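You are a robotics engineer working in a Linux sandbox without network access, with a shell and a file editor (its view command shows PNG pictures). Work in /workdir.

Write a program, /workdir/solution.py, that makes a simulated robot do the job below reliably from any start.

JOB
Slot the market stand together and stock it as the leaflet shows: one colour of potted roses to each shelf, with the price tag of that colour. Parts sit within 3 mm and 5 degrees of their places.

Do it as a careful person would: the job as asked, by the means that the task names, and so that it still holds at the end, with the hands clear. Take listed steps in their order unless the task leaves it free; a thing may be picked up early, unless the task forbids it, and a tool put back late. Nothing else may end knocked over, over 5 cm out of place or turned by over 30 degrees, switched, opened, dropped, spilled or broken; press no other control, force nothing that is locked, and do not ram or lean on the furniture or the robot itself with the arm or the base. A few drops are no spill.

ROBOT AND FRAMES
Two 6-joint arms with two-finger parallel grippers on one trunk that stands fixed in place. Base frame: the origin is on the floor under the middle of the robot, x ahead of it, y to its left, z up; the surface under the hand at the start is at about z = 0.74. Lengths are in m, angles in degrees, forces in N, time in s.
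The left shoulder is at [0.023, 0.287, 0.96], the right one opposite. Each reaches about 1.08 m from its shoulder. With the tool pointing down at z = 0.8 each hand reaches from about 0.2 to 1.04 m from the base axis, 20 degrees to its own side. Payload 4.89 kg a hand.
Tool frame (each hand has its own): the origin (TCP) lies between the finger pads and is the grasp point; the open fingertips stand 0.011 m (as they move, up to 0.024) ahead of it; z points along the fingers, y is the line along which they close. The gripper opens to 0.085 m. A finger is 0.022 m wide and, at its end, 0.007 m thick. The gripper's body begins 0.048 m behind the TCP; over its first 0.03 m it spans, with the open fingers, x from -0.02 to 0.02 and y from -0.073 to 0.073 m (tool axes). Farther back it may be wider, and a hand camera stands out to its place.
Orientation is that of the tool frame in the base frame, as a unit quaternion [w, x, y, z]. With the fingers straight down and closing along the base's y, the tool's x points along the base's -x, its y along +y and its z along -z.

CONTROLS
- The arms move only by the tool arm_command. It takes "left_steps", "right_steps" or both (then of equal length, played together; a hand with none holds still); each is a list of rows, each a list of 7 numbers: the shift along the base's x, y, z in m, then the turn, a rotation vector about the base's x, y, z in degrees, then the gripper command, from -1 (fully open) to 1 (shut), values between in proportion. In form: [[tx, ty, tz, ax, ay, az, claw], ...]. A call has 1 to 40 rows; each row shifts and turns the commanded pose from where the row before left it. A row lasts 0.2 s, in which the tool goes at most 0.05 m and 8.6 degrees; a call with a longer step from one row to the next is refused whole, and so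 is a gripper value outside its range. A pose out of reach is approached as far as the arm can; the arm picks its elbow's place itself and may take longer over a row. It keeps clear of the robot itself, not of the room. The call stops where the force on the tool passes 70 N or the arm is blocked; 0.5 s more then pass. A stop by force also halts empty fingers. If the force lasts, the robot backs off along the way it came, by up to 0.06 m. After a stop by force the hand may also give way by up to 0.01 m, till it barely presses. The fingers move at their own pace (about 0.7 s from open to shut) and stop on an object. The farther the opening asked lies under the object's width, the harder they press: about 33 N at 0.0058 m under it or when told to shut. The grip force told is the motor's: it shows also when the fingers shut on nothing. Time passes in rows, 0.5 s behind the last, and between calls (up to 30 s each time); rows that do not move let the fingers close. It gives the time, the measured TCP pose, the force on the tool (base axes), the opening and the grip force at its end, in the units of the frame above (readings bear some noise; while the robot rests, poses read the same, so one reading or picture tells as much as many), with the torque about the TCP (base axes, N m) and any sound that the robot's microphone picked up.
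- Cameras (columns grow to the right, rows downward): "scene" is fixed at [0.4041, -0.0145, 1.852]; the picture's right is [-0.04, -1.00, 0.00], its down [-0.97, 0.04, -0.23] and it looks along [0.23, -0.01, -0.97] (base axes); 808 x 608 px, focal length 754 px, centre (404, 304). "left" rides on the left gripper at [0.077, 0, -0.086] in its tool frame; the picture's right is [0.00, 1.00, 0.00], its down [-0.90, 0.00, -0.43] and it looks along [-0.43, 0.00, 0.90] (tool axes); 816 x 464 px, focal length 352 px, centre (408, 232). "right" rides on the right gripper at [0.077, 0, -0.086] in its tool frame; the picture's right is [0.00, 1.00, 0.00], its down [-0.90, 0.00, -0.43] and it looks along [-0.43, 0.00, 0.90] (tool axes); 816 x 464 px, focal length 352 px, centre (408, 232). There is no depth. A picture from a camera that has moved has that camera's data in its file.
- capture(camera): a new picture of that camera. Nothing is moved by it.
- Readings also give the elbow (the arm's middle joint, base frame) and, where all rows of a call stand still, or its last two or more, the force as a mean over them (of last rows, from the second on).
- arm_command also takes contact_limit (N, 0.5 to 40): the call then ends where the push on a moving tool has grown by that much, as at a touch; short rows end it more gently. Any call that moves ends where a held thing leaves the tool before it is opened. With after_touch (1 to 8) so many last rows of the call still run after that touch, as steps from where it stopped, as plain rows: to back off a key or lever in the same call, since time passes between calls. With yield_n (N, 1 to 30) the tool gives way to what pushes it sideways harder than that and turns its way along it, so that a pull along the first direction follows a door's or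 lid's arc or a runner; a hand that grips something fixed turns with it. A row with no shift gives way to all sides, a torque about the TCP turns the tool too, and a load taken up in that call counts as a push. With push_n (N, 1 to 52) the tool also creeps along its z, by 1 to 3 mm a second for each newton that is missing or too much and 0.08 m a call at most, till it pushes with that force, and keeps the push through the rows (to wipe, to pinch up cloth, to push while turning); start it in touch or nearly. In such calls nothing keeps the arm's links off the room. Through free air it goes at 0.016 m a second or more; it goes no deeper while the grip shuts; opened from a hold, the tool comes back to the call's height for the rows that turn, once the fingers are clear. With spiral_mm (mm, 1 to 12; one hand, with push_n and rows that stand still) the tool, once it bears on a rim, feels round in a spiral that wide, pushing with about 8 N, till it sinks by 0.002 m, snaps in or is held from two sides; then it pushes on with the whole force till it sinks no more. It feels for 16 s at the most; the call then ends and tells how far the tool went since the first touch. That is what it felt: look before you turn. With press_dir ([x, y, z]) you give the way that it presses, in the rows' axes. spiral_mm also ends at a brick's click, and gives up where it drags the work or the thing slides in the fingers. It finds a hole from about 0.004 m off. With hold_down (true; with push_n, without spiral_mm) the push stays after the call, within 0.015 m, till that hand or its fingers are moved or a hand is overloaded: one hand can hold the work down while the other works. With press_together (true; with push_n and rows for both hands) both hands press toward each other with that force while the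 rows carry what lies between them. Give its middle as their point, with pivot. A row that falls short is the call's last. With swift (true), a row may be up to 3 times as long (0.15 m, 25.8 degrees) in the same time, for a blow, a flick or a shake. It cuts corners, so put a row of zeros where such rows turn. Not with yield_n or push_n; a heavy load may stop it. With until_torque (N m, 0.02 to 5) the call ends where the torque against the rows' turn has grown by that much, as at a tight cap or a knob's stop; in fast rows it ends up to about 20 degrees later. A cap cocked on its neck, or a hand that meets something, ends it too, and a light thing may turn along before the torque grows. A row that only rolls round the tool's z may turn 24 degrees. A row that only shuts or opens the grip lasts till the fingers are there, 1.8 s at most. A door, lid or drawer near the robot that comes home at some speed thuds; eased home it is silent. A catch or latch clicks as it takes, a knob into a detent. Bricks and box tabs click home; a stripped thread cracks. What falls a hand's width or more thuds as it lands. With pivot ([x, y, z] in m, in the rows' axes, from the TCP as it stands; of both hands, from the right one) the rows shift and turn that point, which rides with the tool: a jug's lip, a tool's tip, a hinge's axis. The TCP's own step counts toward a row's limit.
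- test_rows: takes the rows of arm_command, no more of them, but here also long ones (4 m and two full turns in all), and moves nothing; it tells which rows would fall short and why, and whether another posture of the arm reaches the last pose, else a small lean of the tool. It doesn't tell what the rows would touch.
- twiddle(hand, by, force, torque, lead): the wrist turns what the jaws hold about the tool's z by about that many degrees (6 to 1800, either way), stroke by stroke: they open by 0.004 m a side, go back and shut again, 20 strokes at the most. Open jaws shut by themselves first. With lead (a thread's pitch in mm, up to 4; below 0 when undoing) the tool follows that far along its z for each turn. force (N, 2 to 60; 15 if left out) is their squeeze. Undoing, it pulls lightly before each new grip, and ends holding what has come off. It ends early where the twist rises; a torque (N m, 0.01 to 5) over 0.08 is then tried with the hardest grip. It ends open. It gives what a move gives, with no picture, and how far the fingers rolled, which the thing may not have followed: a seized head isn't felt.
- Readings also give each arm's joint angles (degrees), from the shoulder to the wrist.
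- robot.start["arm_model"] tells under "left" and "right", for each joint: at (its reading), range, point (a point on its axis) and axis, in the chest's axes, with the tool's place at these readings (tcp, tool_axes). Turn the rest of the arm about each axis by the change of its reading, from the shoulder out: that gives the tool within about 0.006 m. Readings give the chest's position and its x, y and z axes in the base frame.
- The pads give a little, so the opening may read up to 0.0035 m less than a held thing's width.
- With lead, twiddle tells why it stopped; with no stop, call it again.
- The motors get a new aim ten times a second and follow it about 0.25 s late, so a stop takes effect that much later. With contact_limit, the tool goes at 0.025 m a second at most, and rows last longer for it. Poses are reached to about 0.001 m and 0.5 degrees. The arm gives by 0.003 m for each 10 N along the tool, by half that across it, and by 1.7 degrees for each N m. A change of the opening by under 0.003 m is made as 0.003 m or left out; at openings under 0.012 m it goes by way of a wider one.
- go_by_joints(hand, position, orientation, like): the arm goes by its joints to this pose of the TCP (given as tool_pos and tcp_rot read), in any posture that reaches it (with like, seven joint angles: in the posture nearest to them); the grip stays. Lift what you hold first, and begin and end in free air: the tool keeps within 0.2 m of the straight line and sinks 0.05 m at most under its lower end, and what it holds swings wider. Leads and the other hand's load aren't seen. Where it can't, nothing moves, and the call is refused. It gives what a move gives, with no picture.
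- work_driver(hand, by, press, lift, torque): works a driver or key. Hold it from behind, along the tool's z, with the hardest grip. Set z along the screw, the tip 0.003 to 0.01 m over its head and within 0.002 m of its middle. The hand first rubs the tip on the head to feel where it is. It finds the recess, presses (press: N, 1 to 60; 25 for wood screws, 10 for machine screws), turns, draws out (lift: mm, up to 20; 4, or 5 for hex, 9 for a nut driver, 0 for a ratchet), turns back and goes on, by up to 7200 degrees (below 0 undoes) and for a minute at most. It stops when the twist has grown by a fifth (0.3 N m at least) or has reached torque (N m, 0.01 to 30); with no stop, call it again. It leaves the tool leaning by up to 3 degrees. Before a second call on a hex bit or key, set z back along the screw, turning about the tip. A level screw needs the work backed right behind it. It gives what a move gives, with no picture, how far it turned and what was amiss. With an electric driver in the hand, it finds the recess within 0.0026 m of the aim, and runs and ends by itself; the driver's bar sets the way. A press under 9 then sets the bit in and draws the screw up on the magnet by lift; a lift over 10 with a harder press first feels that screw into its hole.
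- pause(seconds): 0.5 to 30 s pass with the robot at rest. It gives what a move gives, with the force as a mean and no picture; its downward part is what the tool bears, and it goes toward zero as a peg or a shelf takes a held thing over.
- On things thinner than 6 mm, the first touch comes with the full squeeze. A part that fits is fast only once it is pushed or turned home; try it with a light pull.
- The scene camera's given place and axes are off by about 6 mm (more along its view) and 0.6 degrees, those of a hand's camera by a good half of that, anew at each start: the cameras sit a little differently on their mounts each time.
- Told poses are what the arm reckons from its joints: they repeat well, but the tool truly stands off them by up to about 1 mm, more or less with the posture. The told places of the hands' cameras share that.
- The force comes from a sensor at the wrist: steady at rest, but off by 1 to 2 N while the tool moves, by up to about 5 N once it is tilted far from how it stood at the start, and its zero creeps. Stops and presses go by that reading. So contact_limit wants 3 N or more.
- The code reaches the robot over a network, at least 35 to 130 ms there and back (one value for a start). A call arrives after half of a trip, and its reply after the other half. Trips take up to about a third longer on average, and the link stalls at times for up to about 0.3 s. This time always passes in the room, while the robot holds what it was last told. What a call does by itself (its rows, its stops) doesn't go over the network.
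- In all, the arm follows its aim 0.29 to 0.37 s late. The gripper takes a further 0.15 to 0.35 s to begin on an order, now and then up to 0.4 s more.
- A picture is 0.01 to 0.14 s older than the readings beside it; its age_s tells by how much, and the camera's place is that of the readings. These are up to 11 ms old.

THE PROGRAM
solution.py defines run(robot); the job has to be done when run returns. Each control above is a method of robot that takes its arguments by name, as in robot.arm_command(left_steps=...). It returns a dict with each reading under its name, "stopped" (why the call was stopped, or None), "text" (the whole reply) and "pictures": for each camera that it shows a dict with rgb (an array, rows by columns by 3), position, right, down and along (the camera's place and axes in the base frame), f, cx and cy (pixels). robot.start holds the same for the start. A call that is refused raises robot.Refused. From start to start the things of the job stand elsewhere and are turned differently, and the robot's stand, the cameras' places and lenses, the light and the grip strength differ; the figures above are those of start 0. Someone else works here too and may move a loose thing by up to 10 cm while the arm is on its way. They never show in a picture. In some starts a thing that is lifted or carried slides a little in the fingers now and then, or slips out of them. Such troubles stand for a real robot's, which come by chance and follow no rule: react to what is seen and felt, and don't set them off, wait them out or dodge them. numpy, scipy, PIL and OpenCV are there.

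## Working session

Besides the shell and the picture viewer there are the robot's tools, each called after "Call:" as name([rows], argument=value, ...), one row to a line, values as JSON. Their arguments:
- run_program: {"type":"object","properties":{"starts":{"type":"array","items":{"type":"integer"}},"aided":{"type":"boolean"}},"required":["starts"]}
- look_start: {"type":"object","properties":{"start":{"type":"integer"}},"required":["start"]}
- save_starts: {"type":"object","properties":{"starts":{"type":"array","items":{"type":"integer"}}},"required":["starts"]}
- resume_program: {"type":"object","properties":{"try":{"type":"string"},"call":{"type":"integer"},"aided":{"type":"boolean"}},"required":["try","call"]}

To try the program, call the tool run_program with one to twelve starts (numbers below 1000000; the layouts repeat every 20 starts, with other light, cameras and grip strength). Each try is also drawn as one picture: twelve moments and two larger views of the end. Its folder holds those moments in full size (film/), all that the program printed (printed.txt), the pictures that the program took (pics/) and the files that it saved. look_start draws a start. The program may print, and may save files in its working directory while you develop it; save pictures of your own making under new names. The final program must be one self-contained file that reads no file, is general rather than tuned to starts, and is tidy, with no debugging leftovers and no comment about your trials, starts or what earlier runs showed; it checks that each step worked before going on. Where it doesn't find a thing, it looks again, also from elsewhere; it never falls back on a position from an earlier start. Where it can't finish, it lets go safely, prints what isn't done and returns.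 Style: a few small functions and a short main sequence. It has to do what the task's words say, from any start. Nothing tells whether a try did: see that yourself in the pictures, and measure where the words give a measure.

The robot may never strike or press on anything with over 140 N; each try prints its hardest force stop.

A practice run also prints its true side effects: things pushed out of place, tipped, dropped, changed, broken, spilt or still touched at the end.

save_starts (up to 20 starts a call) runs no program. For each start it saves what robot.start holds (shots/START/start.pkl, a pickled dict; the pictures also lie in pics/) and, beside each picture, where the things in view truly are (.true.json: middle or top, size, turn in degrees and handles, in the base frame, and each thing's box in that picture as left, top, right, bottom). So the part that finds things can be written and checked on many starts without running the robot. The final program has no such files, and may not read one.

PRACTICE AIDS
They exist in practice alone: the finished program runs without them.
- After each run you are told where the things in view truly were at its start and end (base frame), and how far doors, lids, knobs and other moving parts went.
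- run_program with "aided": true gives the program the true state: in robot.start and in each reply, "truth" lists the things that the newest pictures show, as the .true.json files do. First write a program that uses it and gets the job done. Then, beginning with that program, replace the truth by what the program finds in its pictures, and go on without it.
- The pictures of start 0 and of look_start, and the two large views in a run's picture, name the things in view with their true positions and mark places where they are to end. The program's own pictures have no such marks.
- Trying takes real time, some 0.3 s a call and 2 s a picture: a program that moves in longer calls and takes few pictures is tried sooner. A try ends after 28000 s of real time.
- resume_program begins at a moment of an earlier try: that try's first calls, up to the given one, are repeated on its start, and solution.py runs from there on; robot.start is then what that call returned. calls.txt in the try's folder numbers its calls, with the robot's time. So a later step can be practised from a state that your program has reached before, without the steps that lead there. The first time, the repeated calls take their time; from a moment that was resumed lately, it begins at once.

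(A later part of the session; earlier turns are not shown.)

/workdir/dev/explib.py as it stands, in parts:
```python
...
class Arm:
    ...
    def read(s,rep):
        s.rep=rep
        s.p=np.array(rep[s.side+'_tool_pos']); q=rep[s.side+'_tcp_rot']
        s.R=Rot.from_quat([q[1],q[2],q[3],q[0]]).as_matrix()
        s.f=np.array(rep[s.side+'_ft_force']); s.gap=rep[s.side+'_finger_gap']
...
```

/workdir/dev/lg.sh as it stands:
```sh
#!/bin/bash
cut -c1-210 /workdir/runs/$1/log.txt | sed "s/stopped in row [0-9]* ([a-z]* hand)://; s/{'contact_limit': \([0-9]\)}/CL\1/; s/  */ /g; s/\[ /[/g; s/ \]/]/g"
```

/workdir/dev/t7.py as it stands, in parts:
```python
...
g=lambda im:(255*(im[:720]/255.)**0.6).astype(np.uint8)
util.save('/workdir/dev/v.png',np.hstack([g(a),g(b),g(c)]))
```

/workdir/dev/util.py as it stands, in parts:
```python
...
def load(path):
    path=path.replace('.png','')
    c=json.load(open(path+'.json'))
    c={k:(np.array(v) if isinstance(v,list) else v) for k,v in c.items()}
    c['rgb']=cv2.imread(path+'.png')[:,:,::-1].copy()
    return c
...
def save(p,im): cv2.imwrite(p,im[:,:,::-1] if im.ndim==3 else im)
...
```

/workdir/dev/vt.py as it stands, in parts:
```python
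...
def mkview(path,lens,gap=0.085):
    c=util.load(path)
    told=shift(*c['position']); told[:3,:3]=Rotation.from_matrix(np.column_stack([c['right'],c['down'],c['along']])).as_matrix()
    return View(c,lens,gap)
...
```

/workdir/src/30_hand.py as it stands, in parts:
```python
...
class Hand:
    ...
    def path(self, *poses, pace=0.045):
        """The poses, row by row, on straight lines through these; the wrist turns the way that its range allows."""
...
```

```bash
cd /workdir; dev/lg.sh 014_start0 | grep -n "=====" ; dev/lg.sh 014_start0 | awk '/===== sign/,/===== red rose/' | head -170
```

```text
46:[34 48] ===== side [-110. 0. 0.]
64:[47 88] ===== side [110. 0. 0.]
84:[62 112] ===== shelf [0. -62. 26.]
102:[76 141] ===== shelf [0. -12. 62.]
120:[89 167] ===== shelf [0. 38. 98.]
138:[102 192] ===== sign [0. 76. 146.]
164:[124 228] ===== purple rose [-74. 38. 86.]
180:[137 252] ===== purple rose [-21. 38. 86.]
196:[150 274] ===== purple rose [32. 38. 86.]
212:[163 296] ===== purple tag [78. 38. 104.]
333:[304 466] ===== red rose [-74. -12. 50.]
349:[318 491] ===== red rose [-21. -12. 50.]
365:[331 514] ===== red rose [32. -12. 50.]
381:[344 538] ===== red tag [78. -12. 68.]
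399:[357 560] ===== yellow rose [-74. -62. 14.]
424:[380 593] ===== yellow rose [-21. -62. 14.]
440:[393 616] ===== yellow rose [32. -62. 14.]
456:[406 638] ===== yellow tag [78. -62. 32.]
[102 192] ===== sign [0. 76. 146.]
[102 192] plan 0.5 left at [675. 194. 758. -175.] grasp [-48. 0. 52. 0. -0. 0.] tool [627. 190. 810. 0. -0. 5.]
[104 194] capture left #18 gap 20.0
[104 194] fit SIGN 1 q=0.72 d [0.4 0.33 -0.33 0. 0. -0.03] at [674.2 193.5 757.7 -175.5] 
[105 198] l 14 CL6 [626.7 189.9 812.1] F [0. 0.1 -0.4] M [-0.01 0.01 0.03] gap 20.0 
[106 199] l 1 [626.7 189.9 811.] F [0.3 0.3 -0.6] M [-0.03 0.07 -0.01] gap 5.9 
[108 203] capture left #19 gap 5.9
[108 203] fit held SIGN 1 q=0.98 d [0.07 0.02 0.01 -0.01 -0. 0.09] at [742.5 97.7 1061. 102.9] 
[108 203] fit held SIGN 1 q=0.98 d [0.04 0.03 0.51 -0.03 0.14 0.08] at [742.5 97.7 1060.5 102.9] 
[108 203] fit stand 1 q=0.79 d [-0.32 0.54 -1.25 0.03 0.06 0.08] at [691.1 -15.7 756.7 -77.] 
[110 208] l 15 CL5 [754.5 48.7 987.] F [0.1 1.1 -0.8] M [-0.11 0.02 0.03] gap 5.9 
[110 208] insert err [0.28 0.55 30.12 -0.26 -0.01 -0.06]
[111 211] l 13 CL4 e [0.3 0.4 0.3 -0.1 0. -0.1] F [0.3 0.2 1.2] M [0.1 0.04 0.02] gap 5.9 
[111 211] inserted [0.28 0.35 0.32 -0.1 0.01 -0.06]
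[112 212] l 1 [754.4 48.4 956.8] F [0.2 0. -0.2] M [0.03 0.04 0.01] gap 20.0 
[115 217] capture left #20 gap 20.0
[115 217] fit stand 1 q=0.80 d [0.39 -0.32 -1.06 0.1 -0.04 -0.] at [690.9 -16.1 756.9 -77.] 
[115 217] fit SIGN 1 q=0.91 d [-0.31 -0.25 0.31 0.06 0.08 -0.1] at [764.2 1.4 903.4 -77.1] 
[118 222] capture right #15 gap 20.0
[120 224] capture right #16 gap 20.0
[122 226] capture right #17 gap 20.0
[124 228] capture right #18 gap 20.0
[124 228] fit TAG 4 q=0.86 d [0.13 -0.09 0.91 0. 0. 2.59] at [786.9 -287.1 758.9 -90.5] 
[124 228] fit TAG 4 q=0.76 d [2.45 2.43 0.85 0. 0. -2.87] at [786.6 -349.3 758.8 -89.8] 
[124 228] fit TAG 4 q=0.68 d [0.85 -0.03 0.76 0. 0. -3.32] at [787. -224.9 758.8 -90.3] 
[124 228] stock 4 1s {'yellow rose': [[569, -220, 758, 0], [695, -358, 758, 0], [637, -282, 758, 0]], 'red rose': [[569, -344, 758, 0], [705, -282, 758, 0], [824, -432, 758, 0]], 'purple rose': [[637, -344, 758
[124 228] ===== purple rose [-74. 38. 86.]
[124 228] plan 0.5 right at [637. -344. 758. 0.] grasp [-0. -0. 43. 0. -0. 90.] tool [637. -344. 801. 0. -0. 15.]
[126 232] capture right #19 gap 42.2
[126 232] sighted purple rose [0.2 0.22 0.]
[127 235] r 14 CL6 [637.4 -342.7 800.3] F [0.9 -0.7 0.1] M [0.09 0.14 0.02] gap 42.2 
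[128 237] r 1 [637.4 -342.8 800.4] F [0.7 -0.7 0.5] M [0.07 0.11 0.01] gap 31.4 
[130 240] capture right #20 gap 31.4
[130 240] fit stand 1 q=0.82 d [-0.04 0.92 0.82 -0.12 0.02 0.02] at [691.8 -15.9 758.8 -76.9] 
[132 245] r 15 CL5 [712.2 65.7 908.9] F [0.7 0.2 -0.4] M [-0.03 0.1 0.01] gap 31.4 
[132 245] insert err [-0.01 0.71 22.6 -0.02 -0.11 -0.32]
[133 248] r 11 CL4 e [0.6 0.6 0. -0. -0.1 -0.3] F [1.4 -0.3 1.6] M [0.07 0.19 0.02] gap 31.4 
[133 248] inserted [0.59 0.61 0. -0.02 -0.11 -0.32]
[134 249] r 1 [712.5 65.4 885.5] F [0.9 -0.9 -0.5] M [0.12 0.15 0.] gap 42.5 
[137 252] capture right #21 gap 42.9
[137 252] fit stand 1 q=0.83 d [-0.07 -0.04 0.37 0.04 0.02 0.02] at [691.7 -15.8 758.4 -76.9] 
[137 252] sighted purple rose [0.41 1.08 0.]
[137 252] ===== purple rose [-21. 38. 86.]
[137 252] plan 1.4 right at [638. -220. 758. 0.] grasp [-0. -0. 43. 0. -0. 90.] tool [638. -220. 801. 0. -0. 15.]
[139 254] capture right #22 gap 42.9
[139 254] sighted purple rose [0.54 0.36 0.]
[140 258] r 14 CL6 [637.7 -219.8 801.7] F [0.3 -0.1 -0.1] M [0.02 0.08 0.01] gap 42.5 
[141 259] r 1 [637.6 -219.9 801.8] F [0.5 -0.4 -0.3] M [0.06 0.1 0.02] gap 31.4 
[143 262] capture right #23 gap 31.4
[143 262] fit stand 1 q=0.83 d [0.18 0.26 0.71 0.02 -0.07 0.01] at [692. -16. 758.7 -76.9] 
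[145 267] r 15 CL5 [723.4 13.3 911.1] F [0.8 -0.6 -0.4] M [0.06 0.12 -0.01] gap 31.4 
[145 267] insert err [-0.13 0.07 23.31 -0. 0.08 0.]
[146 270] r 11 CL4 e [0.3 0.4 0.1 -0. 0.2 0.] F [1.2 -0.6 1.4] M [0.08 0.2 -0.01] gap 31.4 
[146 270] inserted [0.27 0.37 0.11 -0.02 0.19 0.]
[147 271] r 1 [723.8 13.6 887.9] F [0.6 -0.6 0.] M [0.08 0.13 0.] gap 41.4 
[150 274] capture right #24 gap 41.4
[150 274] fit stand 1 q=0.82 d [-0.07 -0.26 0.51 0.02 -0.04 -0.03] at [691.7 -15.9 758.5 -76.9] 
[150 274] sighted purple rose [-0.14 0.3 0.]
[150 274] ===== purple rose [32. 38. 86.]
[150 274] plan 1.4 right at [540. -272. 758. 0.] grasp [-0. -0. 43. 0. -0. 90.] tool [540. -272. 801. 0. -0. 15.]
[152 276] capture right #25 gap 41.4
[152 276] sighted purple rose [0.43 0.27 0.]
[153 280] r 14 CL6 [541. -272.2 801.9] F [0.3 -0.3 -0.5] M [0.05 0.06 0.] gap 41.4 
[154 281] r 1 [541. -272.2 801.9] F [0.5 -0.1 -0.6] M [0.01 0.08 0.] gap 31.8 
[156 284] capture right #26 gap 31.8
[156 284] fit stand 1 q=0.80 d [-0.18 0.19 0.56 0.07 0.08 0.01] at [691.9 -15.7 758.6 -76.9] 
[158 289] r 15 CL5 [735.7 -38.5 911.8] F [1.3 -0.6 -0.4] M [0.06 0.19 0.02] gap 31.8 
[158 289] insert err [-0.19 -0.36 23.75 -0.04 0.04 0.02]
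[159 292] r 11 CL4 e [0. -0.5 0.8 -0. 0. 0.] F [0.7 -0.2 -0.3] M [0.03 0.12 0.] gap 31.8 
[159 292] inserted [0.01 -0.46 0.75 -0.04 0.04 0.02]
[160 293] r 1 [735.9 -38.6 888.8] F [0.9 -0.1 0.1] M [0.02 0.15 0.01] gap 41.4 
[163 296] capture right #27 gap 41.4
[163 296] fit stand 1 q=0.82 d [0.08 0.03 0.73 0.01 0.01 0.03] at [691.9 -15.8 758.7 -76.9] 
[163 296] sighted purple rose [-0.65 0.1 0.]
[163 296] ===== purple tag [78. 38. 104.]
[163 296] plan 2.9 right at [787. -225. 758. -90.] grasp [-0. -0. 45. 0. -0. 90.] tool [787. -225. 803. -0. -0. -0.]
[165 299] capture right #28 gap 41.4
[165 299] fit TAG 1 q=0.69 d [0.42 0.08 -0.17 0. 0. -0.18] at [787.1 -225.3 757.8 -90.5] 
[166 303] r 14 CL6 [787. -224.9 805.1] F [1.5 -0.1 0.3] M [0. 0.23 0.01] gap 41.4 
[167 304] r 1 [787. -224.8 805.2] F [1.5 0.3 0.4] M [0.03 0.22 0.01] gap 35.9 
[169 306] capture right #29 gap 35.9
[169 306] fit held TAG 1 q=0.33 d [0.73 -0.4 0.12 0.11 -0.02 -0.01] at [696.3 -94.3 1001.5 -166.8] 
[169 306] fit held TAG 1 q=0.56 d [3.52 0.24 1.68 0.01 -9.63 -0.73] at [693.4 -94.4 999.9 -166.1] 
[169 306] fit stand 1 q=0.79 d [0.04 0.17 0.59 0.11 0.07 -0.02] at [692.1 -15.8 758.6 -76.9] 
[171 311] r 15 CL5 [749.3 -82.3 926.1] F [0.9 0.2 0.] M [-0.02 0.13 0.04] gap 35.9 
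[171 311] insert err [-0.31 0.48 15.63 -0.07 -0.02 0.1]
[172 313] r 8 CL4 e [-0.3 0.5 7.6 -0.1 -0. 0.1] F [1.3 -0.6 -0.6] M [0.09 0.22 -0.02] gap 35.9 TOUCH
[173 314] r 1 e [-0.3 -0. 7.4 0. -0. 0.1] F [1.2 0.4 3.6] M [0.03 0.26 0.] gap 35.9 
[174 315] r 1 e [1.1 -0.1 7.3 0. -0. 0.1] F [0.9 0.1 3.9] M [0.06 0.27 -0.01] gap 35.9 
[175 316] r 1 e [1. 0.8 7.1 -0.1 -0. 0.1] F [0.7 -1.2 3.8] M [0.13 0.19 -0.02] gap 35.9 
[176 317] r 1 e [0.7 0.9 7.1 0.1 -0.1 0.1] F [2.9 -0.2 3.3] M [0.06 0.11 -0.02] gap 35.9 
[177 318] r 1 e [-0.6 0.4 7.4 0.1 -0.1 0.1] F [2.4 -0.2 4.1] M [0.12 0.06 -0.01] gap 35.9 
[178 318] r 1 e [-0.2 -0.8 7.4 0. 0.1 0.2] F [1.2 0.4 3.7] M [0.06 0.23 0.] gap 35.9 
[179 319] r 1 e [0.9 -0.7 7.1 0. 0.1 0.2] F [1.1 -0.1 3.7] M [0.08 0.32 -0.01] gap 35.9 
[180 320] r 1 e [0.7 0.3 7.1 -0.1 0.1 0.2] F [0.7 -0.5 3.5] M [0.11 0.23 -0.01] gap 35.9 
[181 321] r 1 e [1.7 0.4 7.1 0. 0.1 0.2] F [0.7 -0.2 3.2] M [0.06 0.21 0.01] gap 35.9 
[182 322] r 1 e [2. 1.4 7. -0.1 0.1 0.2] F [0.8 -1. 3.7] M [0.07 0.2 0.] gap 35.9 
[183 323] r 1 e [0.8 2.4 7. -0.1 -0.1 0.1] F [3. -0.3 3.5] M [0.01 0.11 -0.01] gap 35.9 
[184 324] r 1 e [-0.6 1.7 7.1 -0.1 -0.1 0.1] F [2.8 -0.5 3.9] M [0.12 0.1 -0.02] gap 35.9 
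[185 325] r 1 e [-1.5 -0. 7. -0.1 -0.1 0.1] F [2.3 -0.1 4.1] M [0.12 0.09 -0.01] gap 35.9 
[186 326] r 1 e [-1. -1.7 7.2 0.1 -0.1 0.1] F [1.6 0.6 4.4] M [0.07 0.16 0.] gap 35.9 
[187 326] r 1 e [-0. -1.7 7.1 0. -0. 0.1] F [0.8 0.1 3.7] M [0.09 0.23 -0.02] gap 35.9 
[188 327] r 1 e [1.1 -1.4 6.9 0. 0.1 0.2] F [1. 0.2 3.6] M [0.03 0.27 0.] gap 35.9 
[189 328] r 1 e [2.2 -0.3 6.2 0. 0.1 0.2] F [1.1 0.2 2.6] M [0.03 0.27 0.02] gap 35.9 
[190 329] r 1 e [3. -0.3 6.2 -0.1 0.1 0.2] F [0.3 0.1 2.] M [0.03 0.22 0.01] gap 35.9 
[191 330] r 1 e [3.3 1.9 6.3 -0.1 0.1 0.2] F [0.4 -0.8 2.7] M [0.04 0.17 0.] gap 35.9 
[192 331] r 1 e [1.4 3.6 6.3 -0.2 -0.1 0.1] F [2.3 -0.3 2.2] M [0. 0.13 0.] gap 35.9 
[193 332] r 1 e [-0.6 3.6 6.2 -0.1 -0. 0.1] F [2.7 -0.4 1.9] M [0.06 0.15 0.] gap 35.9 
[194 333] r 1 e [-2.3 2. 6.5 -0.1 -0. 0.1] F [2.5 0.1 2.2] M [0.04 0.12 -0.02] gap 35.9 
[195 333] r 1 e [-2.7 0.3 6.1 0. -0. 0.1] F [2.8 0. 3.2] M [0.17 0.12 -0.02] gap 35.9 
[196 335] r 4 CL4 e [-3. 0.4 5.7 -0.1 -0.1 0.1] F [1.6 -1.1 -0.1] M [0.15 0.22 -0.01] gap 35.9 TOUCH
[197 336] r 1 e [-3.4 -0.1 5.7 -0. 0.1 -0.4] F [2.9 0.3 4.] M [-0.02 0.16 0.01] gap 35.9 
[198 336] r 1 e [-2.8 -0.3 5.7 -0. 0.2 -0.4] F [0.9 -0.2 3.6] M [0.05 0.24 -0.03] gap 35.9 
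[199 337] r 1 e [-3.3 0.7 5.4 -0. 0.1 -0.4] F [2.3 -1.1 3.8] M [0.15 0.16 -0.03] gap 35.9 
[200 338] r 1 e [-3.5 0.8 5.4 0. -0. -0.4] F [3.4 -1. 4.] M [0.17 0.18 -0.03] gap 35.9 
[201 339] r 1 e [-4.7 -0.2 5.8 0. -0. -0.4] F [2.3 -0.2 3.7] M [0.07 0.07 0.] gap 35.9 
[202 340] r 1 e [-4.1 -1. 5.8 -0. 0.1 -0.4] F [1.6 0.2 4.1] M [0.05 0.2 -0.01] gap 35.9 
[203 341] r 1 e [-4. -1. 5.8 -0. 0.2 -0.4] F [1. 0.4 4.4] M [-0.01 0.21 0.] gap 35.9 
[204 342] r 1 e [-3.1 -1.1 5.4 -0. 0.2 -0.4] F [0.4 -0.3 3.4] M [0.09 0.16 -0.02] gap 35.9 
[205 343] r 1 e [-2. -0.1 5.2 -0. 0.2 -0.4] F [0.6 -0.2 3.1] M [0.05 0.17 -0.01] gap 35.9 
[206 344] r 1 e [-2.2 0.9 5.1 -0. 0.2 -0.4] F [0. -0.9 2.6] M [0.07 0.14 0.] gap 35.9 
[207 344] r 1 e [-3.6 2.1 5.2 -0. 0.1 -0.4] F [2.1 -0.9 3.2] M [0.14 0.04 -0.01] gap 35.9 
[208 345] r 1 e [-4.9 1.5 5.3 -0. 0.1 -0.4] F [1.6 -0.7 3.] M [0.15 -0.01 -0.02] gap 35.9 
[209 346] r 1 e [-5.8 -0.4 5.1 -0. 0.1 -0.4] F [1.8 0.4 2.] M [0.05 0.05 0.] gap 35.9 
[210 347] r 1 e [-5.4 -1.8 5.1 -0. 0.1 -0.4] F [2. 0.3 2.1] M [0.1 0.19 0.] gap 35.9 
[211 348] r 1 e [-4.7 -3. 5. -0. 0.3 -0.4] F [0.4 -0.2 2.8] M [0.1 0.17 -0.01] gap 35.9 
[212 349] r 1 e [-2.9 -2. 4.1 -0. 0.3 -0.4] F [-0.1 -0.4 2.1] M [0.06 0.15 0.01] gap 35.9 
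[213 350] r 3 CL4 e [-2.7 -1.7 3.5 -0. 0.2 -0.4] F [1.1 -1.2 -0.1] M [0.16 0.17 0.] gap 35.9 TOUCH
[214 351] r 1 e [-1.5 -1.8 3.1 0. 0.2 0.2] F [0.8 -1.3 2.4] M [0.2 0.22 -0.05] gap 35.9 
[215 352] r 1 e [-0.9 -1.6 2.7 0. 0.3 0.2] F [0.6 -1.4 1.7] M [0.2 0.24 -0.05] gap 35.9 
[216 352] r 1 e [-1.1 -0.9 2.6 0. 0.1 0.2] F [2. -1.5 1.7] M [0.19 0.16 -0.03] gap 35.9 
[217 353] r 1 e [-1.4 -1. 2.6 0. 0.1 0.2] F [3.1 -1.3 2.5] M [0.22 0.21 -0.05] gap 35.9 
[218 354] r 1 e [-2.3 -1.7 2.6 0. -0. 0.1] F [2.8 -0.3 2.6] M [0.14 0.16 -0.03] gap 35.9 
[219 355] r 1 e [-1.8 -2.4 2.8 0. 0.1 0.1] F [2.2 -0.3 3.1] M [0.13 0.23 -0.02] gap 35.9 
[220 356] r 1 e [-1. -2.4 2.3 0. 0.3 0.2] F [0.6 -0.5 2.2] M [0.08 0.21 -0.02] gap 35.9 
[221 357] r 1 e [-1. -1.6 2.3 0. 0.2 0.2] F [0.4 -0.2 2.4] M [0.02 0.19 -0.01] gap 35.9 
[222 358] r 1 e [0.6 -1.6 1.8 0. 0.2 0.2] F [0.8 -0.2 0.] M [0.02 0.15 -0.01] gap 35.9 
[223 359] r 3 CL4 e [1.1 -1.5 1.3 0. 0.2 0.2] F [0.8 -0.1 -0.1] M [0. 0.13 -0.02] gap 35.9 TOUCH
[223 359] inserted [1.09 -1.52 1.33 0.02 0.22 0.2]
[224 361] r 1 [750.7 -84.3 911.8] F [0.4 -0.3 -0.1] M [0.03 0.07 -0.01] gap 42.2 
[227 363] capture right #30 gap 42.2
[227 363] fit stand 1 q=0.78 d [0.17 -0.3 0.66 -0.09 -0.01 0.01] at [691.9 -16. 758.7 -76.9] 
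[227 363] fit TAG 1 q=0.12 d [1.09 1.66 -0.03 -0.27 -0.1 -0.07] at [748.1 -84.1 862.8 -77.] 
[227 363] TROUBLE in check it does not sit in its place
[229 365] capture right #31 gap 42.2
[231 367] capture right #32 gap 42.2
[233 370] capture right #33 gap 42.2
[235 372] capture right #34 gap 42.2
[235 372] stock 4 1s {'yellow rose': [[637, -282, 758, 0], [570, -219, 758, 0], [695, -358, 758, 0]], 'red rose': [[569, -344, 758, 0], [706, -282, 758, 0], [824, -432, 758, 0]], 'purple rose': [], 'purple tag'
[237 376] capture right #35 gap 42.2
[239 377] capture right #36 gap 42.2
[241 381] capture right #37 gap 42.2
[241 381] stock 7 1s {'yellow rose': [[637, -282, 758, 0], [570, -220, 758, 0], [695, -358, 758, 0]], 'red rose': [[705, -282, 758, 0], [569, -344, 758, 0], [824, -432, 758, 0]], 'purple rose': [], 'purple tag'
[244 386] capture left #21 gap 20.0
[246 388] capture left #22 gap 20.0
[248 390] capture left #23 gap 20.0
[250 392] capture left #24 gap 20.0
[250 392] stock 11 1s {'yellow rose': [[637, -282, 758, 0], [570, -220, 758, 0], [695, -358, 758, 0]], 'red rose': [[705, -282, 758, 0], [569, -344, 758, 0], [824, -432, 758, 0]], 'purple rose': [], 'purple tag
[252 396] capture left #25 gap 20.0
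[252 396] stock 12 1s {'yellow rose': [[637, -282, 758, 0], [569, -219, 758, 0], [695, -358, 758, 0]], 'red rose': [[705, -282, 758, 0], [569, -344, 758, 0], [824, -432, 758, 0]], 'purple rose': [], 'purple tag
[252 396] TROUBLE in fetch it is not to be seen
[255 401] capture right #38 gap 42.2
[257 403] capture right #39 gap 42.2
[259 405] capture right #40 gap 42.2
[261 408] capture right #41 gap 42.2
[261 408] stock 4 1s {'yellow rose': [[637, -282, 758, 0], [569, -219, 758, 0], [695, -358, 758, 0]], 'red rose': [[569, -344, 758, 0], [705, -282, 758, 0], [824, -432, 758, 0]], 'purple rose': [], 'purple tag'
[263 411] capture right #42 gap 42.2
[265 412] capture right #43 gap 42.2
[267 416] capture right #44 gap 42.2
[267 416] stock 7 1s {'yellow rose': [[637, -282, 758, 0], [569, -220, 758, 0], [695, -358, 758, 0]], 'red rose': [[705, -282, 758, 0], [569, -344, 758, 0], [824, -432, 758, 0]], 'purple rose': [], 'purple tag'
```

View /workdir/runs/014_start0/film.png

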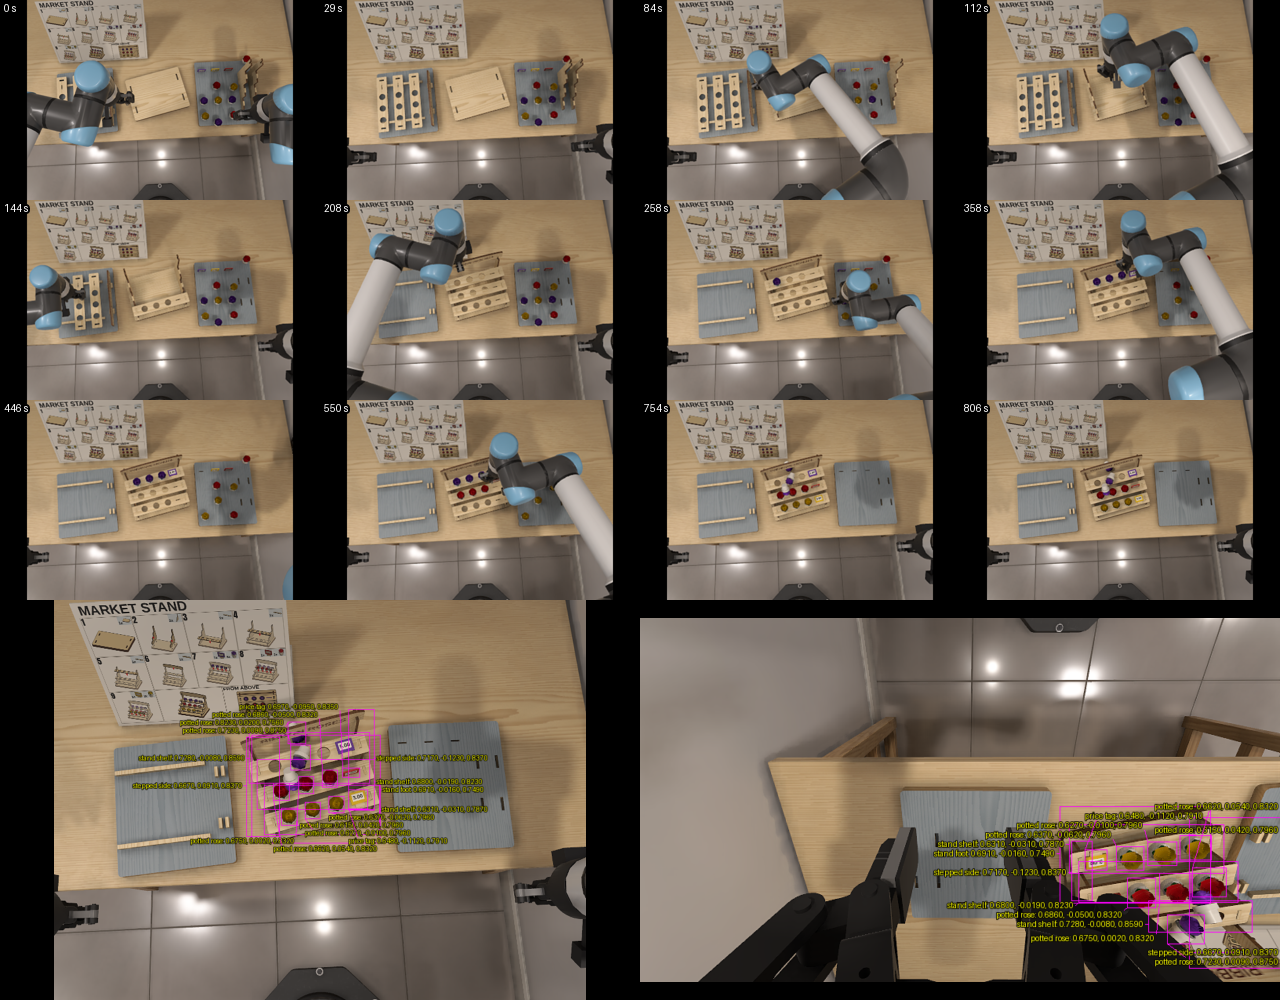

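```bash
cd /workdir; dev/lg.sh 014_start0 | awk '/===== red tag/,0' | grep -v "r 1 e \|capture" | cut -c1-170 | head -90; ls runs/014_start0/film
```

```text
[344 538] ===== red tag [78. -12. 68.]
[344 538] plan 2.9 right at [787. -349. 758. -90.] grasp [-0. -0. 45. 0. -0. 90.] tool [787. -349. 803. 0. -0. 0.]
[346 541] fit TAG 1 q=0.70 d [0.2 -0.13 -0.2 0. 0. -0.38] at [786.4 -349.5 757.8 -90.2] 
[347 544] r 14 CL6 [785. -348.8 804.2] F [1. -0.4 0.4] M [0.06 0.16 -0.01] gap 42.2 
[348 546] r 1 [785. -348.7 804.3] F [0.8 -0.5 0.4] M [0.09 0.14 -0.01] gap 35.9 
[350 549] fit held TAG 1 q=0.40 d [0.31 -0.35 0.08 0.13 -0.02 -0.16] at [645.9 -105.2 963.3 -166.7] 
[350 549] fit held TAG 1 q=0.48 d [3.21 0.23 1.24 0.01 -9.48 -0.65] at [642.9 -105.3 962.2 -166.2] 
[350 549] fit stand 1 q=0.81 d [-0.22 0.28 0.55 0.05 0.06 -0.] at [691.6 -15.4 758.6 -76.9] 
[352 554] r 15 CL5 [694.9 -93.4 887.3] F [1.1 -0.3 0.] M [0.02 0.17 0.03] gap 35.9 
[352 554] insert err [-1.2 0.83 15.13 0.14 -0.05 0.17]
[353 556] r 8 CL4 e [-0.7 1.1 0.4 0.1 -0. 0.2] F [1.1 -1.4 -0.1] M [0.15 0.09 0.01] gap 35.9 
[353 556] inserted [-0.7 1.13 0.43 0.14 -0.05 0.17]
[354 557] r 1 [695.4 -93.1 872.6] F [0.9 -0.7 0.] M [0.11 0.11 0.01] gap 42.2 
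[357 560] fit stand 1 q=0.75 d [-0.03 -0.08 0.59 0.01 -0.05 -0.02] at [691.5 -15.4 758.6 -76.9] 
[357 560] fit TAG 1 q=1.00 d [-0.44 0.55 -1.36 0.12 -0.09 -0.09] at [697.6 -93.6 825.2 -77.] 
[357 560] ===== yellow rose [-74. -62. 14.]
[357 560] plan 0.3 right at [637. -282. 758. 0.] grasp [-0. -0. 43. 0. -0. 90.] tool [637. -282. 801. 0. -0. 15.]
[359 562] sighted yellow rose None
[359 562] TROUBLE in fetch it is not where it was
[367 571] stock 4 0s {'yellow rose': [[570, -220, 758, 0], [695, -358, 758, 0], [702, -291, 758, 0]], 'red rose': [], 'purple rose': []} LACKS []
[367 571] plan 0.3 right at [570. -220. 758. 0.] grasp [-0. -0. 43. 0. -0. 90.] tool [570. -220. 801. 0. -0. 15.]
[369 574] sighted yellow rose [-0.03 0.21 0.]
[370 577] r 14 CL6 [569.7 -219.2 802.3] F [0.9 0.2 0.3] M [-0.04 0.12 0.] gap 42.2 
[371 579] r 1 [569.7 -219.2 802.3] F [0.6 -0.1 0.3] M [0.01 0.09 -0.01] gap 31.4 
[373 581] fit stand 1 q=0.90 d [0.49 0.24 0.7 -0.09 -0.03 -0.02] at [691.8 -15.9 758.7 -77.] 
[375 586] r 15 CL5 [615.4 42.7 840.3] F [0.7 -0.9 -0.1] M [0.1 0.11 -0.01] gap 31.4 
[375 586] insert err [0.59 0.42 24.17 -0.22 -0. 0.05]
[376 589] r 11 CL4 e [0.6 0.4 0.6 -0.2 -0. 0.1] F [0.9 -0.5 -0.5] M [0.08 0.14 -0.01] gap 31.4 
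[376 589] inserted [0.59 0.42 0.57 -0.22 -0. 0.05]
[377 590] r 1 [615.4 42.7 816.7] F [1. -0.5 -0.1] M [0.06 0.16 -0.01] gap 41.4 
[380 593] fit stand 1 q=0.87 d [-0.11 -0.19 0.7 -0.04 -0.01 0.02] at [691.6 -15.8 758.7 -76.9] 
[380 593] sighted yellow rose [1.22 0.94 0.]
[380 593] ===== yellow rose [-21. -62. 14.]
[380 593] plan 1.4 right at [695. -358. 758. 0.] grasp [-0. -0. 43. 0. -0. 90.] tool [695. -358. 801. 0. -0. 15.]
[382 596] sighted yellow rose [-0.25 0.37 0.]
[383 600] r 14 CL6 [695.7 -357.3 802.5] F [0.9 -0.5 -0.1] M [0.07 0.13 0.] gap 41.4 
[384 601] r 1 [695.7 -357.3 802.7] F [1.2 -0.9 -0.3] M [0.13 0.15 0.] gap 31.4 
[386 604] fit stand 1 q=0.89 d [-0.18 0.16 0.67 0.03 0.02 -0.01] at [691.7 -15.6 758.7 -77.] 
[388 610] r 15 CL5 [628.6 -8.5 840.9] F [0.5 -0.6 -0.4] M [0.08 0.08 0.02] gap 31.4 
[388 610] insert err [1.16 0.41 24.34 0.1 0.14 0.16]
[389 612] r 11 CL4 e [1.2 0.3 1.2 0.1 0.1 0.2] F [0.2 0. -0.3] M [-0.03 0.04 0.] gap 31.4 
[389 612] inserted [1.16 0.31 1.24 0.1 0.14 0.16]
[390 614] r 1 [628.6 -8.6 817.8] F [0.4 -0.1 -0.2] M [-0.01 0.06 0.] gap 42.5 
[393 616] fit stand 1 q=0.87 d [-0. -0.33 0.54 0.04 -0. 0.05] at [691.4 -15.7 758.5 -76.9] 
[393 616] sighted yellow rose [1.46 0.86 0.]
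[393 616] ===== yellow rose [32. -62. 14.]
[393 616] plan 1.4 right at [702. -291. 758. 0.] grasp [-0. -0. 43. 0. -0. 90.] tool [702. -291. 801. 0. -0. 15.]
[395 619] sighted yellow rose [-0.38 0.2 0.]
[396 623] r 14 CL6 [703.3 -290.8 802.4] F [0.8 -0.3 -0.1] M [0.02 0.12 0.01] gap 42.5 
[397 624] r 1 [703.3 -290.8 802.5] F [0.9 -0.3 0.1] M [0.04 0.13 -0.01] gap 31.8 
[399 626] fit stand 1 q=0.91 d [-0.23 0.26 0.82 0.03 0.12 0.03] at [691.6 -15.4 758.8 -76.9] 
[401 631] r 15 CL5 [641.1 -59.9 840.] F [0.3 -0.3 0.3] M [0.04 0.06 0.] gap 31.8 
[401 631] insert err [1.11 0.48 23.76 0.01 -0.16 -0.16]
[402 634] r 11 CL4 e [1. 0.5 1. -0. -0. -0.2] F [0.3 -0.9 -0.2] M [0.03 0.18 0.02] gap 31.8 
[402 634] inserted [1.01 0.48 0.96 -0. -0.05 -0.16]
[403 636] r 1 [641. -59.9 817.3] F [1. -0.8 -0.1] M [0.1 0.14 0.01] gap 41.4 
[406 638] fit stand 1 q=0.85 d [-0.15 -0.07 0.73 -0.06 0.03 0.04] at [691.5 -15.2 758.7 -76.8] 
[406 638] sighted yellow rose [1.47 1. 0.]
[406 638] ===== yellow tag [78. -62. 32.]
[406 638] plan 2.9 right at [787. -287. 758. -91.] grasp [-0. -0. 45. 0. -0. 90.] tool [787. -287. 803. -0. -0. -1.]
[408 641] fit TAG 1 q=0.70 d [0.7 -0.07 0.24 0. 0. 0.23] at [786.8 -287.8 758.2 -90.3] 
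[409 645] r 14 CL6 [788. -288.1 805.1] F [1.3 -0.4 0.1] M [0.05 0.19 0.] gap 41.4 
[410 646] r 1 [788. -288.1 805.2] F [1.5 -0.6 0.3] M [0.07 0.23 0.] gap 35.9 
[412 649] fit held TAG 1 q=0.42 d [0.37 0.28 0.06 -0.05 -0.01 -0.22] at [602.3 -116.6 929.7 -166.5] 
[412 649] fit held TAG 1 q=0.57 d [3.43 -0.1 0.87 0.12 -8.37 -0.08] at [599.4 -117.7 928.9 -166.7] 
[412 649] fit stand 1 q=0.86 d [0.22 0.28 0.6 -0.07 -0.06 -0.01] at [691.8 -15.4 758.6 -76.8] 
[414 654] r 15 CL5 [654.4 -104.2 854.1] F [1. -0.8 0.] M [0.11 0.13 -0.01] gap 35.9 
[414 654] insert err [0.68 0.21 16.69 -0.01 -0.14 0.15]
[415 656] r 8 CL4 e [1.4 0.3 8.9 -0. -0.1 0.2] F [1.3 -0.8 0.7] M [0.14 0.14 -0.01] gap 35.9 TOUCH
[442 680] r 5 CL4 e [1.1 -3.7 6.6 0.1 -0.1 -0.3] F [1.3 -0.6 -0.1] M [0.09 0.19 -0.01] gap 35.9 TOUCH
[450 687] r 4 CL4 e [1.5 -4. 4.1 -0.1 0.3 0.] F [1.4 -0.4 0.] M [0.06 0.19 -0.02] gap 35.9 TOUCH
[458 695] r 3 CL4 e [2.6 -5.6 1.8 -0. -0.1 0.] F [1.5 -0.8 -0.3] M [0.1 0.21 -0.03] gap 35.9 TOUCH
[458 695] inserted [2.58 -5.59 1.79 -0.02 -0.14 0.04]
[459 696] r 1 [656.4 -110. 839.3] F [1.6 -0.7 -0.3] M [0.1 0.25 -0.03] gap 42.2 
[462 698] fit stand 1 q=0.72 d [0.41 -0.69 0.84 0.01 -0.08 -0.08] at [691.3 -15.9 758.8 -76.9] 
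[462 698] fit TAG 1 q=0.00 d [0. -0.01 -0.01 0. 0. -0.] at [648.5 -106. 790.8 -76.9] 
[462 698] TROUBLE in check it does not sit in its place
[470 707] stock 4 0s {'yellow rose': [], 'red rose': [], 'purple rose': [], 'yellow tag': []} LACKS ['yellow tag']
[476 715] stock 7 1s {'yellow rose': [], 'red rose': [], 'purple rose': [], 'yellow tag': []} LACKS ['yellow tag']
[485 727] stock 11 1s {'yellow rose': [], 'red rose': [], 'purple rose': [], 'yellow tag': []} LACKS ['yellow tag']
[487 730] stock 12 1s {'yellow rose': [], 'red rose': [], 'purple rose': [], 'yellow tag': []} LACKS ['yellow tag']
[487 730] TROUBLE in fetch it is not to be seen
[496 742] stock 4 1s {'yellow rose': [], 'red rose': [], 'purple rose': [], 'yellow tag': []} LACKS ['yellow tag']
[502 750] stock 7 1s {'yellow rose': [], 'red rose': [], 'purple rose': [], 'yellow tag': []} LACKS ['yellow tag']
[511 762] stock 11 1s {'yellow rose': [], 'red rose': [], 'purple rose': [], 'yellow tag': []} LACKS ['yellow tag']
[513 765] stock 12 2s {'yellow rose': [], 'red rose': [], 'purple rose': [], 'yellow tag': []} LACKS ['yellow tag']
[513 765] TROUBLE in fetch it is not to be seen
[522 778] stock 4 1s {'yellow rose': [], 'red rose': [], 'purple rose': [], 'yellow tag': []} LACKS ['yellow tag']
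[528 787] stock 7 1s {'yellow rose': [], 'red rose': [], 'purple rose': [], 'yellow tag': []} LACKS ['yellow tag']
[537 799] stock 11 1s {'yellow rose': [], 'red rose': [], 'purple rose': [], 'yellow tag': []} LACKS ['yellow tag']
00_0s.png
01_29s.png
02_84s.png
03_112s.png
04_144s.png
05_208s.png
06_258s.png
07_358s.png
08_446s.png
09_550s.png
10_754s.png
11_806s.png
```

```bash
cd /workdir; cat > dev/tr.py <<'E'
"""tr.py RUN: prints changes of the true state between captures"""
import sys,pickle,numpy as np
caps=pickle.load(open(f'/workdir/runs/{sys.argv[1]}/caps.pkl','rb'))
lo=int(sys.argv[2]) if len(sys.argv)>2 else 0; hi=int(sys.argv[3]) if len(sys.argv)>3 else 1e9
known=[]
for c in caps:
    for t in c['truth'] or []:
        p=np.array(t['centre'])
        if not any(n==t['name'] and np.linalg.norm(p-q)<0.0025 for n,q in known):
            known.append((t['name'],p))
            if lo<=c['n']<=hi and c['n']>2: print(c['n'],c['cam'],t['name'],t['centre'],'yaw',t['yaw'],'tilt',t.get('tilt'))
E
python3 dev/tr.py 014_start0 330; python3 - <<'E'
import pickle
caps=pickle.load(open('/workdir/runs/014_start0/caps.pkl','rb'))
print(caps[60]['truth'][0])
E
```

```text
331 right potted rose [0.675, 0.002, 0.832] yaw -92.0 tilt 0
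337 right potted rose [0.636, -0.061, 0.931] yaw -76.0 tilt 1
344 right potted rose [0.686, -0.05, 0.832] yaw -76.0 tilt 0
350 right price tag [0.647, -0.106, 0.926] yaw -77.0 tilt 2
357 right price tag [0.697, -0.095, 0.835] yaw -77.0 tilt 0
359 right potted rose [0.701, -0.291, 0.782] yaw -96.0 tilt 0
373 right potted rose [0.565, 0.031, 0.895] yaw -92.0 tilt 0
380 right potted rose [0.615, 0.042, 0.796] yaw -91.0 tilt 0
386 right potted rose [0.579, -0.02, 0.896] yaw -24.0 tilt 0
393 right potted rose [0.627, -0.009, 0.796] yaw -22.0 tilt 0
399 right potted rose [0.591, -0.072, 0.896] yaw -98.0 tilt 0
406 right potted rose [0.639, -0.061, 0.796] yaw -98.0 tilt 0
412 right price tag [0.601, -0.117, 0.891] yaw -76.0 tilt 0
462 right price tag [0.648, -0.112, 0.791] yaw -77.0 tilt 90
462 right potted rose [0.723, 0.009, 0.875] yaw -112.0 tilt 84
462 right potted rose [0.823, 0.02, 0.756] yaw -70.0 tilt 90
{'name': 'stand foot', 'centre': [0.692, -0.016, 0.749], 'size': [0.256, 0.196, 0.018], 'yaw': -77.0, 'tilt': 0, 'foot_top_z': [0.74, 0.758]}
```

```bash
cd /workdir; cat > dev/sh.py <<'E'
"""sh.py RUN n1 n2 ...: sheet of pictures -> dev/v.png"""
import sys,glob,cv2,numpy as np
ims=[]
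for n in sys.argv[2:]:
    p=glob.glob(f'/workdir/runs/{sys.argv[1]}/pics/{int(n):03d}_*.png')[0]
    im=cv2.resize(cv2.imread(p),(816,464)); cv2.putText(im,n,(5,20),0,0.7,(0,255,255),2); ims.append(im)
if len(ims)%2 and len(ims)>1: ims.append(ims[0]*0)
cv2.imwrite('/workdir/dev/v.png',np.vstack([np.hstack(ims[k:k+2]) for k in range(0,len(ims),2)]))
E
python3 dev/sh.py 014_start0 380 393 406 412 462 350
```

```text
Traceback (most recent call last):
  File "/workdir/dev/sh.py", line 5, in <module>
    p=glob.glob(f'/workdir/runs/{sys.argv[1]}/pics/{int(n):03d}_*.png')[0]
      ~~~~~~~~~~~~~~~~~~~~~~~~~~~~~~~~~~~~~~~~~~~~~~~~~~~~~~~~~~~~~~~~~^^^
IndexError: list index out of range
```

View /workdir/dev/v.png

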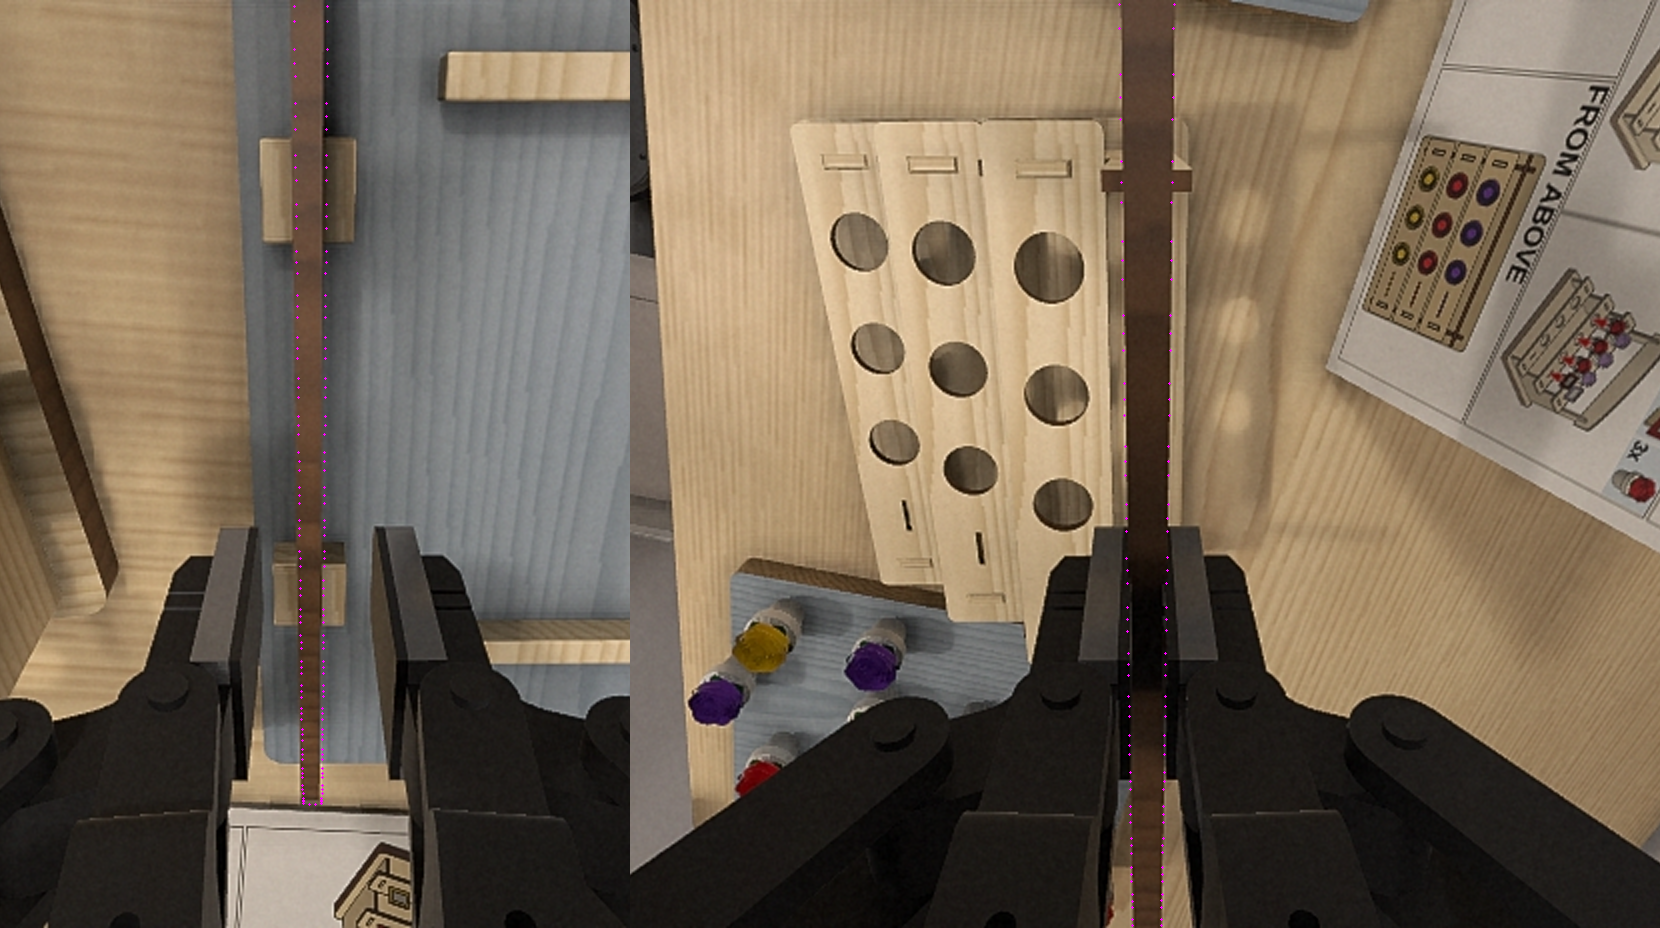

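```bash
cd /workdir; ls runs/014_start0/pics | grep png | tr '\n' ' ' | cut -c1-1500; python3 - <<'E'
import pickle
caps=pickle.load(open('/workdir/runs/014_start0/caps.pkl','rb'))
print(len(caps),[c['n'] for c in caps])
E
head -20 runs/014_start0/calls.txt
```

```text
000_left.png 000_right.png 000_scene.png 003_left.png 006_left.png 008_left.png 010_left.png 013_left.png 015_left.png 018_left.png 020_left.png 024_right.png 026_right.png 029_right.png 031_right.png 034_right.png 036_right.png 039_right.png 041_right.png 044_right.png 049_right.png 057_right.png 060_right.png 065_right.png 076_right.png 080_left.png 085_left.png 093_left.png 096_left.png 101_left.png 109_left.png 111_left.png 116_left.png 124_left.png 127_left.png 131_left.png 139_left.png 143_right.png 145_right.png 147_right.png 149_right.png 152_right.png 156_right.png 164_right.png 166_right.png 171_right.png 179_right.png 181_right.png 185_right.png 193_right.png 195_right.png 200_right.png 261_right.png 263_right.png 265_right.png 267_right.png 269_right.png 271_right.png 274_right.png 276_right.png 279_left.png 281_left.png 283_left.png 285_left.png 287_left.png 291_right.png 293_right.png 295_right.png 297_right.png 299_right.png 301_right.png 303_right.png 307_left.png 309_left.png 311_left.png 313_left.png 315_left.png 318_right.png 320_right.png 322_right.png 324_right.png 327_right.png 329_right.png 331_right.png 334_left.png 336_left.png 338_left.png 340_left.png 342_left.png 346_right.png 350_right.png 357_right.png 359_right.png 364_right.png 371_right.png 373_right.png 378_right.png 385_right.png 387_right.png 391_right.png 399_right.png 401_right.png 403_right.png 405_right.png 407_right.png 409_right.png 411_right.png 416_right.png 423_right.png 425_right.
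151 [3, 5, 7, 9, 11, 13, 15, 17, 20, 22, 24, 26, 28, 30, 32, 34, 36, 40, 47, 49, 53, 62, 65, 69, 76, 78, 82, 89, 91, 95, 102, 104, 108, 115, 118, 120, 122, 124, 126, 130, 137, 139, 143, 150, 152, 156, 163, 165, 169, 227, 229, 231, 233, 235, 237, 239, 241, 244, 246, 248, 250, 252, 255, 257, 259, 261, 263, 265, 267, 270, 272, 274, 276, 278, 281, 283, 285, 287, 289, 291, 293, 296, 298, 300, 302, 304, 307, 311, 318, 320, 324, 331, 333, 337, 344, 346, 350, 357, 359, 361, 363, 365, 367, 369, 373, 380, 382, 386, 393, 395, 399, 406, 408, 412, 462, 464, 466, 468, 470, 472, 474, 476, 479, 481, 483, 485, 487, 490, 492, 494, 496, 498, 500, 502, 505, 507, 509, 511, 513, 516, 518, 520, 522, 524, 526, 528, 531, 533, 535, 537, 539]
1 1.9 s arm_command
2 3.4 s arm_command
3 3.4 s capture
4 5.3 s arm_command
5 5.4 s capture
6 7.1 s arm_command
7 7.2 s capture
8 10.2 s arm_command
9 10.3 s capture
10 13.2 s arm_command
11 13.2 s capture
12 16.7 s arm_command
13 16.8 s capture
14 21.7 s arm_command
15 21.7 s capture
16 25.2 s arm_command
17 25.3 s capture
18 28.8 s arm_command
19 30.4 s arm_command
20 30.5 s capture
```

```bash
cd /workdir; cat >> dev/vt.py <<'E'
def caps(run): return pickle.load(open(f'/workdir/runs/{run}/caps.pkl','rb'))
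def picpath(run,c):
    ps=sorted(glob.glob(f"/workdir/runs/{run}/pics/*_{c['cam']}.png"),key=lambda p:int(os.path.basename(p).split('_')[0]))
    n=sum(d['cam']==c['cam'] for d in caps(run))
    return ps[len(ps)-n+c['k']-1]
def state(run,n=10**9):
    ps=sorted((int(p.split('_')[-1][:-4]),p) for p in glob.glob(f'/workdir/runs/{run}/state_*.pkl'))
    return pickle.load(open(([p for k,p in ps if k<=n] or [ps[0][1]])[-1],'rb'))
def cap(run,n):
    c=[c for c in caps(run) if c['n']==n][0]
    v=mkview(picpath(run,c),state(run)['hands'][c['cam']=='right'][0],c['gap']); v.truth=c['truth']; v.n=n; v.cam=c['cam']
    return v
def show(ims,cols=2,name='v'):
    h=max(i.shape[0] for i in ims); w=max(i.shape[1] for i in ims)
    ims=[np.pad(i.astype(np.uint8),((0,h-i.shape[0]),(0,w-i.shape[1]),(0,0))) for i in ims]
    while len(ims)%cols: ims.append(ims[0]*0)
    util.save(f'/workdir/dev/{name}.png',np.vstack([np.hstack(ims[k:k+cols]) for k in range(0,len(ims),cols)]))
def label(im,t):
    im=np.ascontiguousarray(im.astype(np.uint8)); cv2.putText(im,str(t),(5,20),0,0.6,(255,255,0),2); return im
E
cat > dev/sh.py <<'E'
"""sh.py RUN n1 n2 ...: sheet of pictures -> dev/v.png"""
exec(open('/workdir/dev/vt.py').read())
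show([label(cap(sys.argv[1],int(n)).rgb,n) for n in sys.argv[2:]],2)
E
python3 dev/sh.py 014_start0 380 393 406 412 462 350
```

```text
(no output)
```

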